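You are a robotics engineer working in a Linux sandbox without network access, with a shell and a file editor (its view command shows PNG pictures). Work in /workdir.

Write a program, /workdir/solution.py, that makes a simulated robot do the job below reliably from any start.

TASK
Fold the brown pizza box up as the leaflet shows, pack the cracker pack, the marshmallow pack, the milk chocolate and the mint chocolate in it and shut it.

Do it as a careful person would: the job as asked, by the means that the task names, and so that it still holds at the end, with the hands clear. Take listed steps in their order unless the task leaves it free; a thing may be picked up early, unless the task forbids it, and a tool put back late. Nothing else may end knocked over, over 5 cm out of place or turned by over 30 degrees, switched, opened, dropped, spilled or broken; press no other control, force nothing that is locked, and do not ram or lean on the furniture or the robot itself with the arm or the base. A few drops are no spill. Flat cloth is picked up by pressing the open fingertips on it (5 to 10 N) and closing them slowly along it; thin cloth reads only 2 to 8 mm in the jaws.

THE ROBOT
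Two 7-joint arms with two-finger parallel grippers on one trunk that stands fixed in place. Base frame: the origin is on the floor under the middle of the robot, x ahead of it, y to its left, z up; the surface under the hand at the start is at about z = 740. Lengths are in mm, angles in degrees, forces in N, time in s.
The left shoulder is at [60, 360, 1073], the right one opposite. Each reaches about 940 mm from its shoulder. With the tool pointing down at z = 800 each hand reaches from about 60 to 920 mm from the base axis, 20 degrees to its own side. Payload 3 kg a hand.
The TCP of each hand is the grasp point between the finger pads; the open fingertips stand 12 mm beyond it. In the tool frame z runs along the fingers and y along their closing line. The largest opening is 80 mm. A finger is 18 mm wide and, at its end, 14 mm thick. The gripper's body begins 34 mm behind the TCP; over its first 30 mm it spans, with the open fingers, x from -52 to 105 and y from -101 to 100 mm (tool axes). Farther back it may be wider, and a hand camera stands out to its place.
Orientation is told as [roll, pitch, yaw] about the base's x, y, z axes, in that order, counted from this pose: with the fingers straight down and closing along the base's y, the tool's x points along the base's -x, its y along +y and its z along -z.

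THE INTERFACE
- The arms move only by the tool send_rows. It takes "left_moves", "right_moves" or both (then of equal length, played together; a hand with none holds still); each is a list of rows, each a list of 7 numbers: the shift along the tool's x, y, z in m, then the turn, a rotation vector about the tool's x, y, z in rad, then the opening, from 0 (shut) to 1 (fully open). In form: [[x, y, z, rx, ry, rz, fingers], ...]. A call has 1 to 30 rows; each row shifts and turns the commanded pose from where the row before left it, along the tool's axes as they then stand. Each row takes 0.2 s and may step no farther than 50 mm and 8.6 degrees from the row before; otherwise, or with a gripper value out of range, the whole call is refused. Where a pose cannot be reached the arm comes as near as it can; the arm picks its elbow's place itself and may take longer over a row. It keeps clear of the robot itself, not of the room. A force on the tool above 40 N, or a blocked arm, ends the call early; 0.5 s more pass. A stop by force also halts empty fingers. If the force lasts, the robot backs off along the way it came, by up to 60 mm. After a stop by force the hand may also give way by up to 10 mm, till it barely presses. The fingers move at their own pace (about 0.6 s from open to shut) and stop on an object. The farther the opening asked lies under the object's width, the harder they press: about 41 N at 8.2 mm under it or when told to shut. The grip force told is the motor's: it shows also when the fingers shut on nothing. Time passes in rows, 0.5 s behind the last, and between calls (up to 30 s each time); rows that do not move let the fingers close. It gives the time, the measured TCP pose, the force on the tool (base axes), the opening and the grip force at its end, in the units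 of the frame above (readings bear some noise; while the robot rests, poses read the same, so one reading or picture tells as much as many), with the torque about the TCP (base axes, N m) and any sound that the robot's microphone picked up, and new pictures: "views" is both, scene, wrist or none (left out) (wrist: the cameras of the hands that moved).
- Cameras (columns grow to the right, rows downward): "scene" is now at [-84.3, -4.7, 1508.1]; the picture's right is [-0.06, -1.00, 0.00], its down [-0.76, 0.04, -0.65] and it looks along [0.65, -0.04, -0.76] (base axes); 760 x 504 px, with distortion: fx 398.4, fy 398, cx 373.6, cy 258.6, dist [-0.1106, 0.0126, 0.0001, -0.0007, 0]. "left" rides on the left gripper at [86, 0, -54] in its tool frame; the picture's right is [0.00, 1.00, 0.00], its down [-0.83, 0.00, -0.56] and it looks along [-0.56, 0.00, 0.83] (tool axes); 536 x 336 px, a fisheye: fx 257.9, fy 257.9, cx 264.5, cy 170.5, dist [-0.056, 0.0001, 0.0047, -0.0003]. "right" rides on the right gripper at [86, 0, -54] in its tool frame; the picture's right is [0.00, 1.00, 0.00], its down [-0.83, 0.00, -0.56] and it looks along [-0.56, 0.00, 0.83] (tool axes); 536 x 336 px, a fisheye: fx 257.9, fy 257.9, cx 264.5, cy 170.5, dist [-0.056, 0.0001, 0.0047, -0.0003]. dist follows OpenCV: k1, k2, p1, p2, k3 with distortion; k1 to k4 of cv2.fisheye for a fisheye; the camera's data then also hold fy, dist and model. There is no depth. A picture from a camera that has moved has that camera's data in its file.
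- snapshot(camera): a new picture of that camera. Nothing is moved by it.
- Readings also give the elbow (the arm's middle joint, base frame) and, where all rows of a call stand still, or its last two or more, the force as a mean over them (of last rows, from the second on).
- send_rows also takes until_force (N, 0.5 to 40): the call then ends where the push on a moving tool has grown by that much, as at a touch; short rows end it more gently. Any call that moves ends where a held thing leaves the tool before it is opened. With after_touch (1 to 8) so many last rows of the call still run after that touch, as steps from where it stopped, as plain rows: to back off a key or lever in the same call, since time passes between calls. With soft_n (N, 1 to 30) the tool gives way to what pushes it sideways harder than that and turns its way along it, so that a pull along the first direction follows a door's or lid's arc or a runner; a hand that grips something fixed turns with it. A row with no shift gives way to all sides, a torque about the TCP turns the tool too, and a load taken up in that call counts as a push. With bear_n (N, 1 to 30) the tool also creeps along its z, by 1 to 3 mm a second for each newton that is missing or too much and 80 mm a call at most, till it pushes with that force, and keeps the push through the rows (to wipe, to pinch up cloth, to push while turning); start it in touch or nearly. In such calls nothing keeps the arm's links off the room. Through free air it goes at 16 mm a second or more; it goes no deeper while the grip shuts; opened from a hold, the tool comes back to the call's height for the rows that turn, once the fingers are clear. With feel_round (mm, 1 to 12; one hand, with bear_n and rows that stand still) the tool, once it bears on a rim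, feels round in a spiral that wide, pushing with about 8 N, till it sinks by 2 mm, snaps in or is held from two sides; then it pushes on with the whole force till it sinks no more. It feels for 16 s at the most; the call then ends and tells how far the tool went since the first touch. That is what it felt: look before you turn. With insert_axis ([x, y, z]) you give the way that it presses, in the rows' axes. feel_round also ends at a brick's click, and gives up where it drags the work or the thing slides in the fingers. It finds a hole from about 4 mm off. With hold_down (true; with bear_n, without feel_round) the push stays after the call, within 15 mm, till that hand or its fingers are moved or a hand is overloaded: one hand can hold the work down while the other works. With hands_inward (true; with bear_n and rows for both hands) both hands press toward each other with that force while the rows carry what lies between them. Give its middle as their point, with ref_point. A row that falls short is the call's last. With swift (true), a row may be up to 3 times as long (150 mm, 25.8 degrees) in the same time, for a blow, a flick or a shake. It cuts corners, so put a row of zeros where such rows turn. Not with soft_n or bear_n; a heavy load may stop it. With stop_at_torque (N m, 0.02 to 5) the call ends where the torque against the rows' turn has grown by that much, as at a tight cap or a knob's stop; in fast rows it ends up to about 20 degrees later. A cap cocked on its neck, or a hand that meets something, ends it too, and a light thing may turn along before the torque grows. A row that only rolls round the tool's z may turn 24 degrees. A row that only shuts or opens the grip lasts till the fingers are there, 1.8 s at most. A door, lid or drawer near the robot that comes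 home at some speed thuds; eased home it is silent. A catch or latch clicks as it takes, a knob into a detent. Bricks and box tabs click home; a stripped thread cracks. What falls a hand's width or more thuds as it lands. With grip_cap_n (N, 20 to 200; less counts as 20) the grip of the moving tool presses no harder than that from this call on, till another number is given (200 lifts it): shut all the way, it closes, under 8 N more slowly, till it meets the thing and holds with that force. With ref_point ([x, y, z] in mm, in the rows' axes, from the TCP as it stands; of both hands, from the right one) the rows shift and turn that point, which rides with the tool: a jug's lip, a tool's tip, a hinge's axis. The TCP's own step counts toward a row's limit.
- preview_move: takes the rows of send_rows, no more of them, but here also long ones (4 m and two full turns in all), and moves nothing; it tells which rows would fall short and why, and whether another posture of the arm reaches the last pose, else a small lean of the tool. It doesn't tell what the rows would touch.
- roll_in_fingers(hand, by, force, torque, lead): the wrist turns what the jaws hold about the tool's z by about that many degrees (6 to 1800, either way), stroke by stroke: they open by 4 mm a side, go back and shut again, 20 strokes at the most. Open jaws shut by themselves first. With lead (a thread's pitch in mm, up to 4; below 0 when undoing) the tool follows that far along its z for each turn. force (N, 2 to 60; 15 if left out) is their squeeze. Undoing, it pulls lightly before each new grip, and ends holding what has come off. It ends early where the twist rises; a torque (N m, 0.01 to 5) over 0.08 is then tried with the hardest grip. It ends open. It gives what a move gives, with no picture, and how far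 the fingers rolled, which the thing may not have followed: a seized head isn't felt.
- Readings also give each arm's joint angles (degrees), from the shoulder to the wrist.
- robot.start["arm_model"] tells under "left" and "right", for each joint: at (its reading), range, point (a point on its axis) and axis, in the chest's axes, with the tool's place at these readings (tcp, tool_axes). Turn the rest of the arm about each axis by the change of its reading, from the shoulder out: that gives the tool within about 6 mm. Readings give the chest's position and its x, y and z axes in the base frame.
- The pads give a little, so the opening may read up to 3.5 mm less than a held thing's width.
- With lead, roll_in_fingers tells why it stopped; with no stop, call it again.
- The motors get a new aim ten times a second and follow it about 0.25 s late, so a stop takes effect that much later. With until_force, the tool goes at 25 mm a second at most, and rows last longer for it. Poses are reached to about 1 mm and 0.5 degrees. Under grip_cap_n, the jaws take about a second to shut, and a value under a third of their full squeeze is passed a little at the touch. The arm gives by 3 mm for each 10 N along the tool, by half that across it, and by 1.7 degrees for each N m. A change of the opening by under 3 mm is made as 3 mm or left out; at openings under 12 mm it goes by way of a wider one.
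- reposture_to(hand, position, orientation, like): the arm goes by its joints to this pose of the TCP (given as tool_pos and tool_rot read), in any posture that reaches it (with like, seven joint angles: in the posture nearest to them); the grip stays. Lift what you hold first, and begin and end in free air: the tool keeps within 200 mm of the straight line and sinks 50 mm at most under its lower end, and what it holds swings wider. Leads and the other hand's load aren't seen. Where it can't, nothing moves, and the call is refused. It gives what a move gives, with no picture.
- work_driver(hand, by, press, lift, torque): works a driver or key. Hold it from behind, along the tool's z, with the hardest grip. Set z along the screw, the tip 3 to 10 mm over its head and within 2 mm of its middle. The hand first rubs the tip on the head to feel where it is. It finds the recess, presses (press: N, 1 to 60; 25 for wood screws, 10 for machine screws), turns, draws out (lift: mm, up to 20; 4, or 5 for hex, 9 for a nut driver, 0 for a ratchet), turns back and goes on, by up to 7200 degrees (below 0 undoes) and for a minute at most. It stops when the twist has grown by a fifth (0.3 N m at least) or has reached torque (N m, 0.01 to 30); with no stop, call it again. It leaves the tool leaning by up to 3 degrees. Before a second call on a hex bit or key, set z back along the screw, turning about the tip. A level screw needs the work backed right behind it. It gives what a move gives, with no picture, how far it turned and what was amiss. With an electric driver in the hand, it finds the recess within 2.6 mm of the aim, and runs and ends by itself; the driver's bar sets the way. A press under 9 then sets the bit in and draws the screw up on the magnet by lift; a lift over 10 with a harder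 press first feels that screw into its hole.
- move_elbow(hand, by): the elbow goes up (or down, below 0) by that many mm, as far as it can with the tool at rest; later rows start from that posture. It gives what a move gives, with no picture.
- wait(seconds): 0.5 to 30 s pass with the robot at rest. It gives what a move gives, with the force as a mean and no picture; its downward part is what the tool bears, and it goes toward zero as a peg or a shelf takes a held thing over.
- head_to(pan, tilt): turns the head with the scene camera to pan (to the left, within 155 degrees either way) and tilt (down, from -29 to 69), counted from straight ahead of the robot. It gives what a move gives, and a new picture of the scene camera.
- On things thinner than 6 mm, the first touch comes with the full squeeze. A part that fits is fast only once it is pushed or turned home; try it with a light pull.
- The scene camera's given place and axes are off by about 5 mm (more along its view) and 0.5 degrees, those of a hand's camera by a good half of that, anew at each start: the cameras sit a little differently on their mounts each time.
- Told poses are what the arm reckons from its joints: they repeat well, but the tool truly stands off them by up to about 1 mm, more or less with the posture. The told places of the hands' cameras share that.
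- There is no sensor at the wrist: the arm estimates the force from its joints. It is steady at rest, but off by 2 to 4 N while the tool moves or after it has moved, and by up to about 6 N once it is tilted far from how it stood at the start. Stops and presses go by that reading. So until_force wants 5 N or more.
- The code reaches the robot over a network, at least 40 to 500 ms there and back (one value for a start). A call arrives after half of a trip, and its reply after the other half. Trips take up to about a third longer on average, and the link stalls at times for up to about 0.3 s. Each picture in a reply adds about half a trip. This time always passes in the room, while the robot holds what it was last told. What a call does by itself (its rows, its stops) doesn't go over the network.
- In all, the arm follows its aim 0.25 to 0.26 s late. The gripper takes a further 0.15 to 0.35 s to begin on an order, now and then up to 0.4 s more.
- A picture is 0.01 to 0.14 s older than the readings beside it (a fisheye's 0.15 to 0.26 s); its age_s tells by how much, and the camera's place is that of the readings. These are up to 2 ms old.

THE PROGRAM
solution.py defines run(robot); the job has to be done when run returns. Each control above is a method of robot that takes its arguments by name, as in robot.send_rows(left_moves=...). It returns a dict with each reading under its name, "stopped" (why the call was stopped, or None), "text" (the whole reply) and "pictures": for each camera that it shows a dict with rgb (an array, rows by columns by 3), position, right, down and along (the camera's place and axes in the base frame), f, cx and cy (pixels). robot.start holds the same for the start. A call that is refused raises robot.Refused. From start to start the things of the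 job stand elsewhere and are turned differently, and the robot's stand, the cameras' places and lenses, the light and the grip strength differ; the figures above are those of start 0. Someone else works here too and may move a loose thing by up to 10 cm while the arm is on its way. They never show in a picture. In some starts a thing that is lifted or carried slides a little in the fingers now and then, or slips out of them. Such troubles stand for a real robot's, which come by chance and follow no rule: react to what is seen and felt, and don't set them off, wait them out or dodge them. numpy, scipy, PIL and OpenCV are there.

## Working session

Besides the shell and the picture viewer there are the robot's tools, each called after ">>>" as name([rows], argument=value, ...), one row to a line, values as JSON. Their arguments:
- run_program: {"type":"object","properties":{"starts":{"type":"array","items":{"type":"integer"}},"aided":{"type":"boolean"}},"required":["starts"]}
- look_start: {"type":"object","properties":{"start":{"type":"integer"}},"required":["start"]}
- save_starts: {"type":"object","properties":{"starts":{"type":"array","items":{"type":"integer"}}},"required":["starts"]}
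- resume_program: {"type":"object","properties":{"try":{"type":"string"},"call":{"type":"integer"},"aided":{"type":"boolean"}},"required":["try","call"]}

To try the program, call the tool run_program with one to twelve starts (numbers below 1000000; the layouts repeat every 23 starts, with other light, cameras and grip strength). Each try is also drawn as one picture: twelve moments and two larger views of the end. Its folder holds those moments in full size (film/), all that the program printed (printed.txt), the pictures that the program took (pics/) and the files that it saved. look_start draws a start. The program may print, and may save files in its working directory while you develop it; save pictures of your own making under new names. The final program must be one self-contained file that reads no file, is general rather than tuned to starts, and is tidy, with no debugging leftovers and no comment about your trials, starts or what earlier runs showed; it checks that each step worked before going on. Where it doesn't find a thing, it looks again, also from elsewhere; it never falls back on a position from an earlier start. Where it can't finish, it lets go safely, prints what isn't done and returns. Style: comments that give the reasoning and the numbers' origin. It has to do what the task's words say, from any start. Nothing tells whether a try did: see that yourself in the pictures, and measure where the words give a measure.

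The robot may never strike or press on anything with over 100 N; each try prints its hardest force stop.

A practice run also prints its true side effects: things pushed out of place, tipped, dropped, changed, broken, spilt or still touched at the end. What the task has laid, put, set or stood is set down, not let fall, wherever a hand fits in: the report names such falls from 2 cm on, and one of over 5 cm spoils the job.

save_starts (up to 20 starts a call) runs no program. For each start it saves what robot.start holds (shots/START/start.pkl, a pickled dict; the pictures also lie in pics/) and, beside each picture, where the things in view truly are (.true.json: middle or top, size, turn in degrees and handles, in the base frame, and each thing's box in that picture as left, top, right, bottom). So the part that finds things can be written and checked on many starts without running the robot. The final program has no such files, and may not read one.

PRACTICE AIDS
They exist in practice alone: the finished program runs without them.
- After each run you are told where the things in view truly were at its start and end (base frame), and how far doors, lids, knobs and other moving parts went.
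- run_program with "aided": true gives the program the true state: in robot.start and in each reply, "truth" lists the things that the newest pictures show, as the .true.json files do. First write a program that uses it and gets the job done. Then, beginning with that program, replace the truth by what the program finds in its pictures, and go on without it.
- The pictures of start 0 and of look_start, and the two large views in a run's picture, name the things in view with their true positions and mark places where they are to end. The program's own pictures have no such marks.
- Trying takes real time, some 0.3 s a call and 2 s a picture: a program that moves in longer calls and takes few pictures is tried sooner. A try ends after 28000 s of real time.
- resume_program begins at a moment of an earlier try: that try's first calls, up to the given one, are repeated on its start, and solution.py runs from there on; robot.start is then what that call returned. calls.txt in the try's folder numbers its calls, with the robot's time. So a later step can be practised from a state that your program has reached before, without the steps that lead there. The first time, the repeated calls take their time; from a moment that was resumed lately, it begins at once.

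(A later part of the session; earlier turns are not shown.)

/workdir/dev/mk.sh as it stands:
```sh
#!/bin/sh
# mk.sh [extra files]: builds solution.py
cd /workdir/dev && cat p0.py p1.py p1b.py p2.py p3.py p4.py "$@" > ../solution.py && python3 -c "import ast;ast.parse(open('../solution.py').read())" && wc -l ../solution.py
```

```bash
cd /workdir; ls runs | tail -5; ls runs/060_start38 runs/060_start38/film
```

```text
059_start62
060_start38
060_start51
060_start57
060_start62
runs/060_start38:
calls.txt
film
film.png
log.txt
looks.pkl
pics
printed.txt
solution.py

runs/060_start38/film:
00_0s.png
01_18s.png
02_60s.png
03_81s.png
04_122s.png
05_167s.png
06_236s.png
07_303s.png
08_420s.png
09_519s.png
10_679s.png
11_725s.png
```

View /workdir/runs/060_start38/film.png

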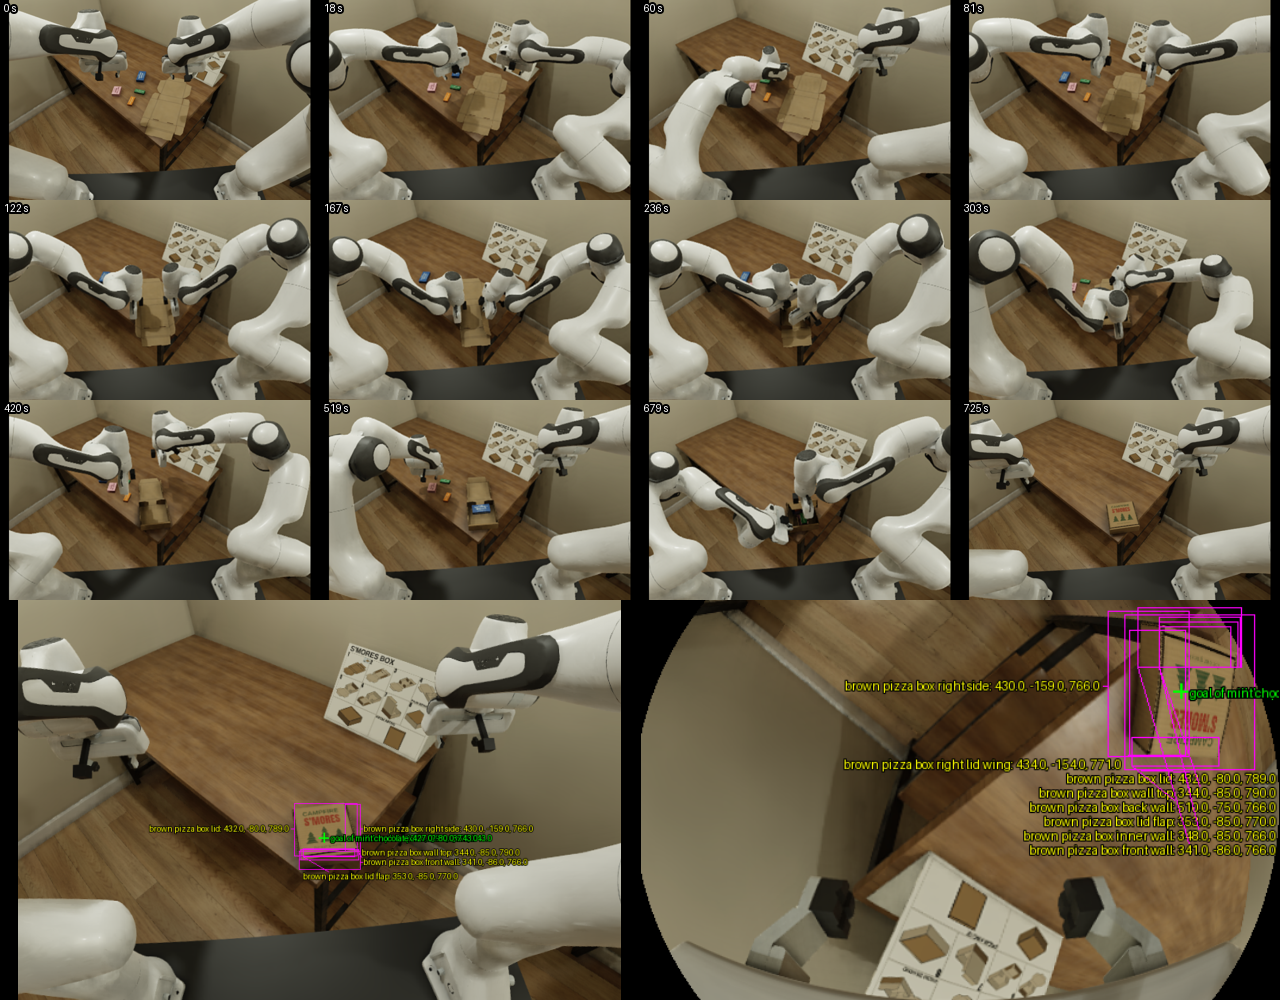

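```bash
cd /workdir && ls runs | head -8; ls runs/001*/pics | head -30; ls *.png /tmp/*.png 2>/dev/null | head -30
```

```text
003_start0
004_start17
005_start17
006_start17
007_start17
008_start17
009_start17
010_start17
/tmp/a.png
/tmp/b.png
/tmp/m0.png
/tmp/m1.png
/tmp/m2.png
/tmp/m3.pngls: cannot access 'runs/001*/pics': No such file or directory
```

```bash
cd /workdir && ls runs/003_start0/pics; cat runs/003_start0/calls.txt | head -30; python3 dev/mont.py 003_start0 'pics/*.png' 3 0.8 && python3 -c "
from PIL import Image; print(Image.open('/tmp/a.png').size)"
```

```text
000_left.json
000_left.png
000_right.json
000_right.png
000_scene.json
000_scene.png
003_right.json
003_right.png
007_right.json
007_right.png
010_right.json
010_right.png
014_right.json
014_right.png
017_right.json
017_right.png
021_right.json
021_right.png
024_right.json
024_right.png
028_right.json
028_right.png
032_right.json
032_right.png
036_right.json
036_right.png
039_right.json
039_right.png
043_right.json
043_right.png
046_right.json
046_right.png
049_right.json
049_right.png
053_right.json
053_right.png
056_right.json
056_right.png
060_right.json
060_right.png
1 2.6 s send_rows
2 3.6 s wait
3 3.7 s snapshot
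4 4.9 s send_rows
5 6.0 s wait
6 6.0 s snapshot
7 7.6 s send_rows
8 8.7 s wait
9 8.8 s snapshot
10 10.0 s send_rows
11 11.0 s wait
12 11.1 s snapshot
13 12.7 s send_rows
14 13.8 s wait
15 13.9 s snapshot
16 15.1 s send_rows
17 16.1 s wait
18 16.2 s snapshot
19 17.8 s send_rows
20 18.9 s wait
21 19.0 s snapshot
22 20.2 s send_rows
23 21.2 s wait
24 21.3 s snapshot
25 22.3 s send_rows
26 24.8 s send_rows
27 25.9 s wait
28 25.9 s snapshot
29 27.5 s send_rows
30 28.6 s wait
20 files
(1824, 2821)
```

View /tmp/a.png

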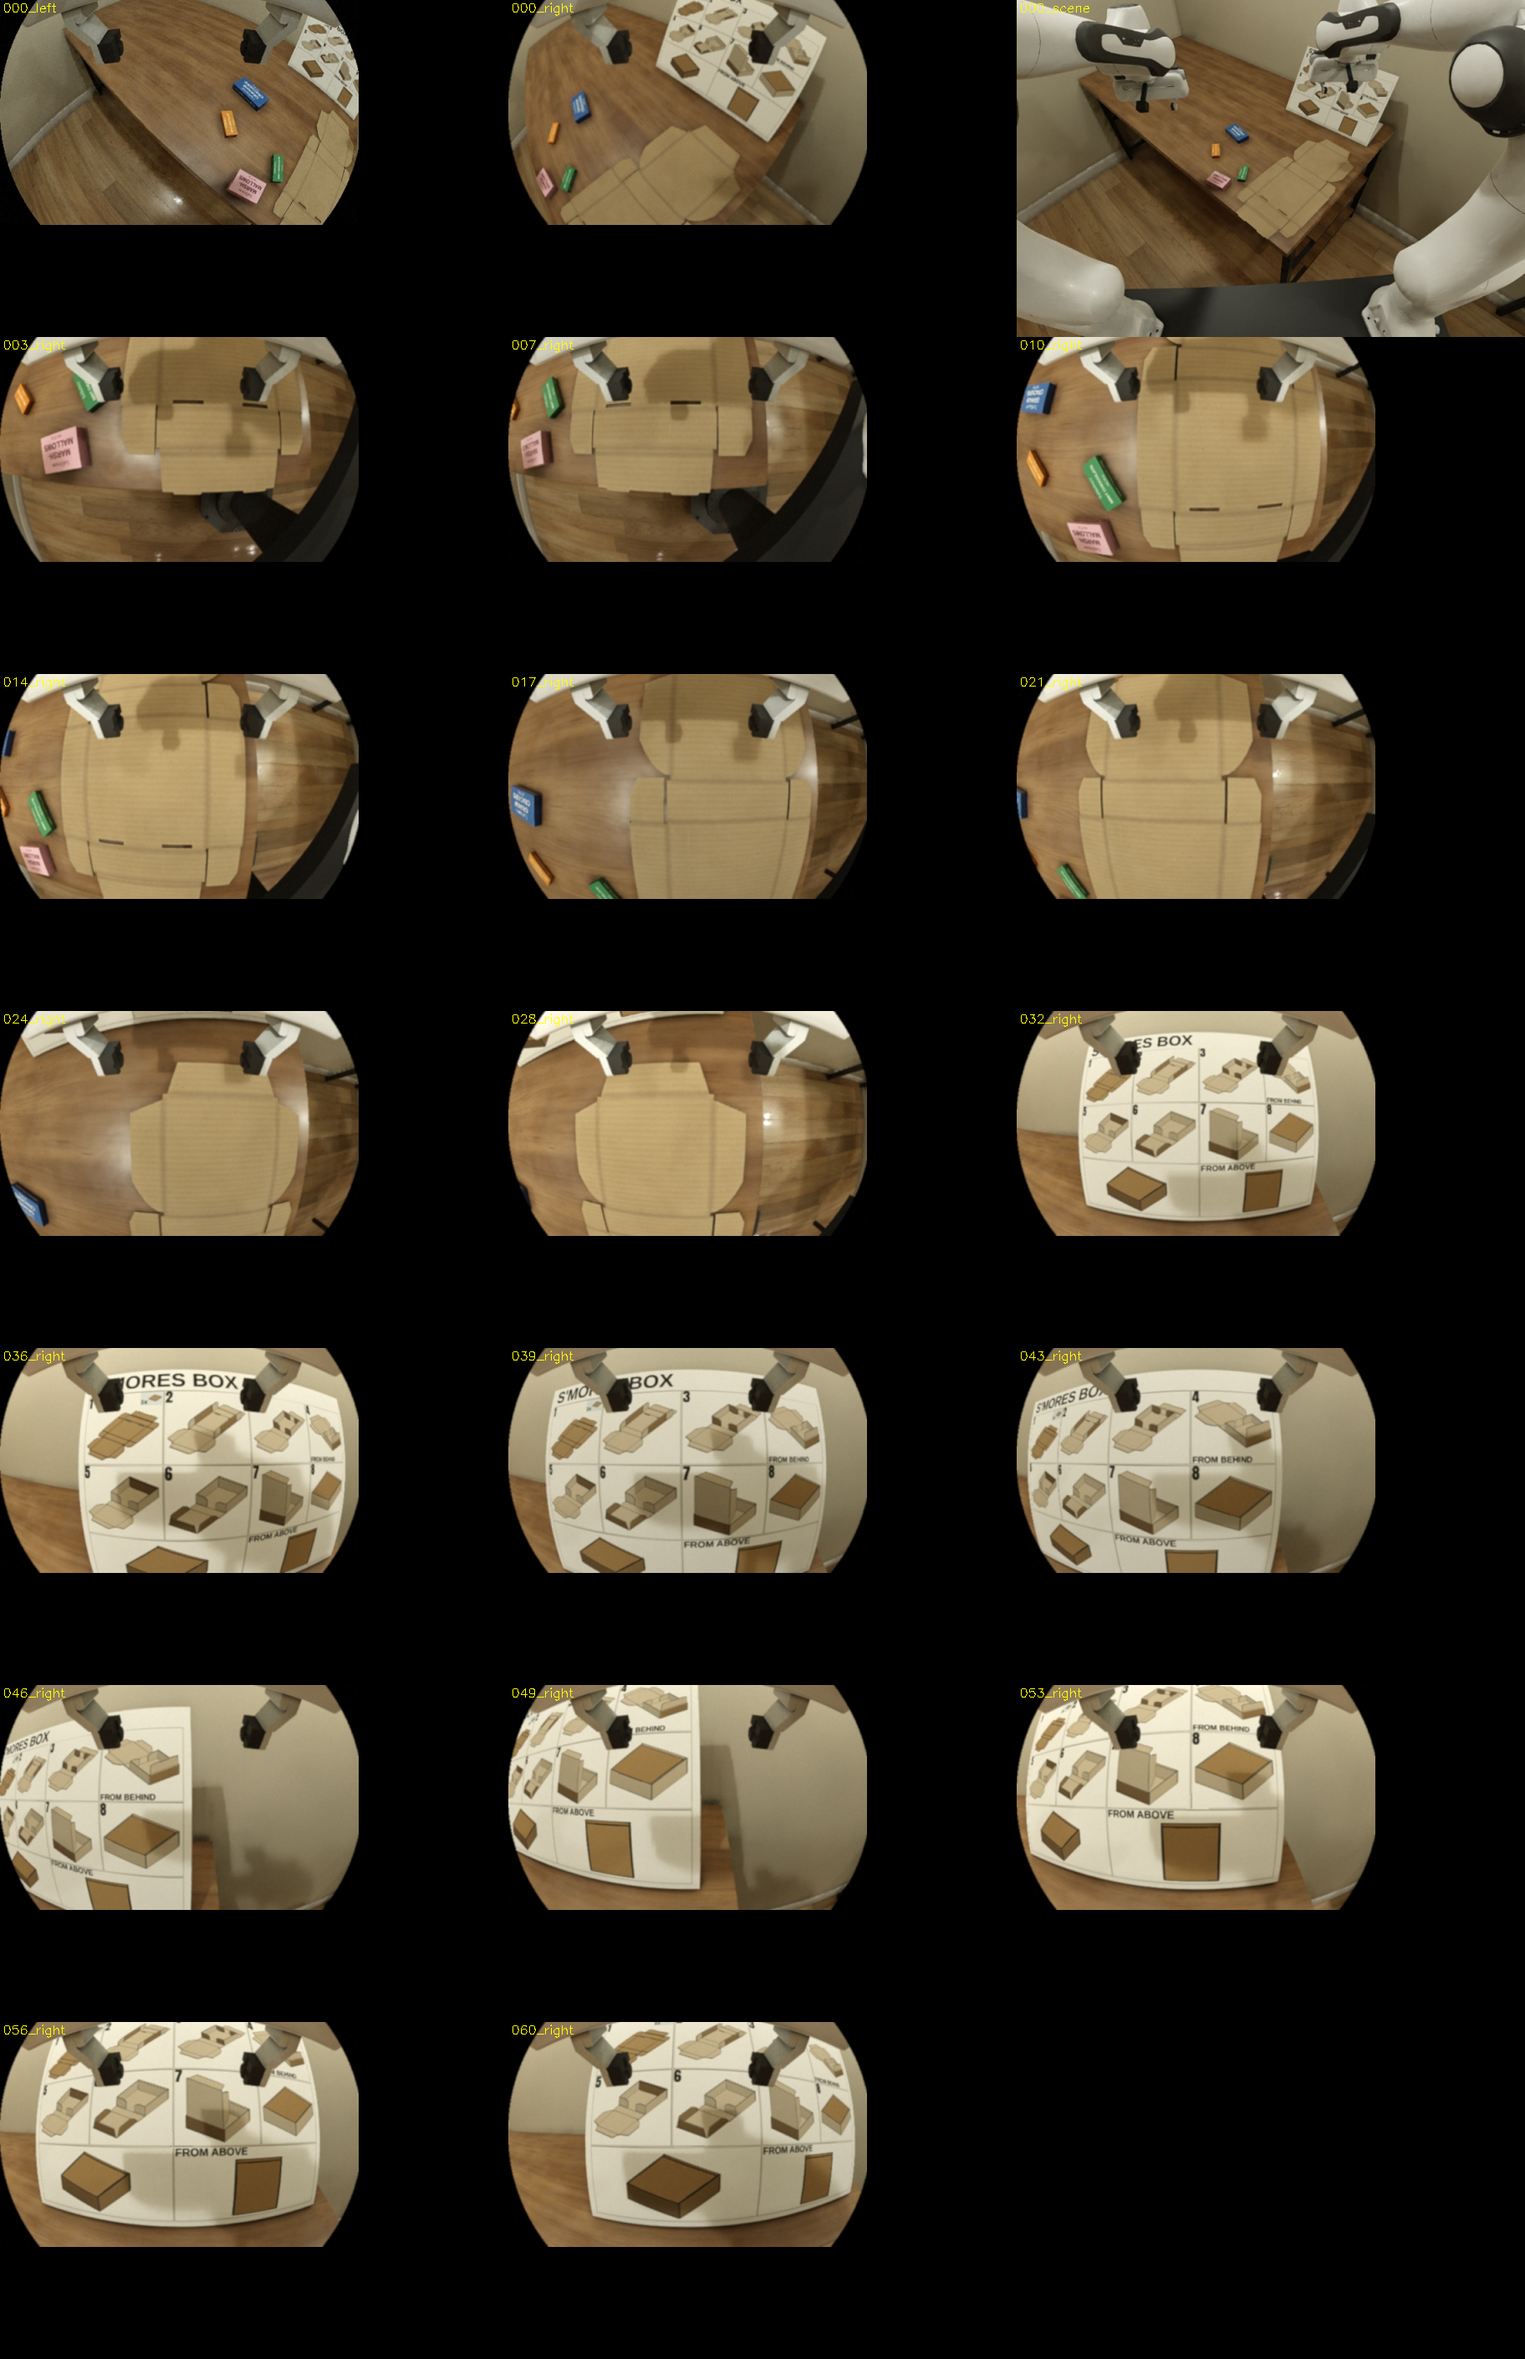

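```bash
cd /workdir && dev/mk.sh hook.py
```

```text
1864 ../solution.py
```

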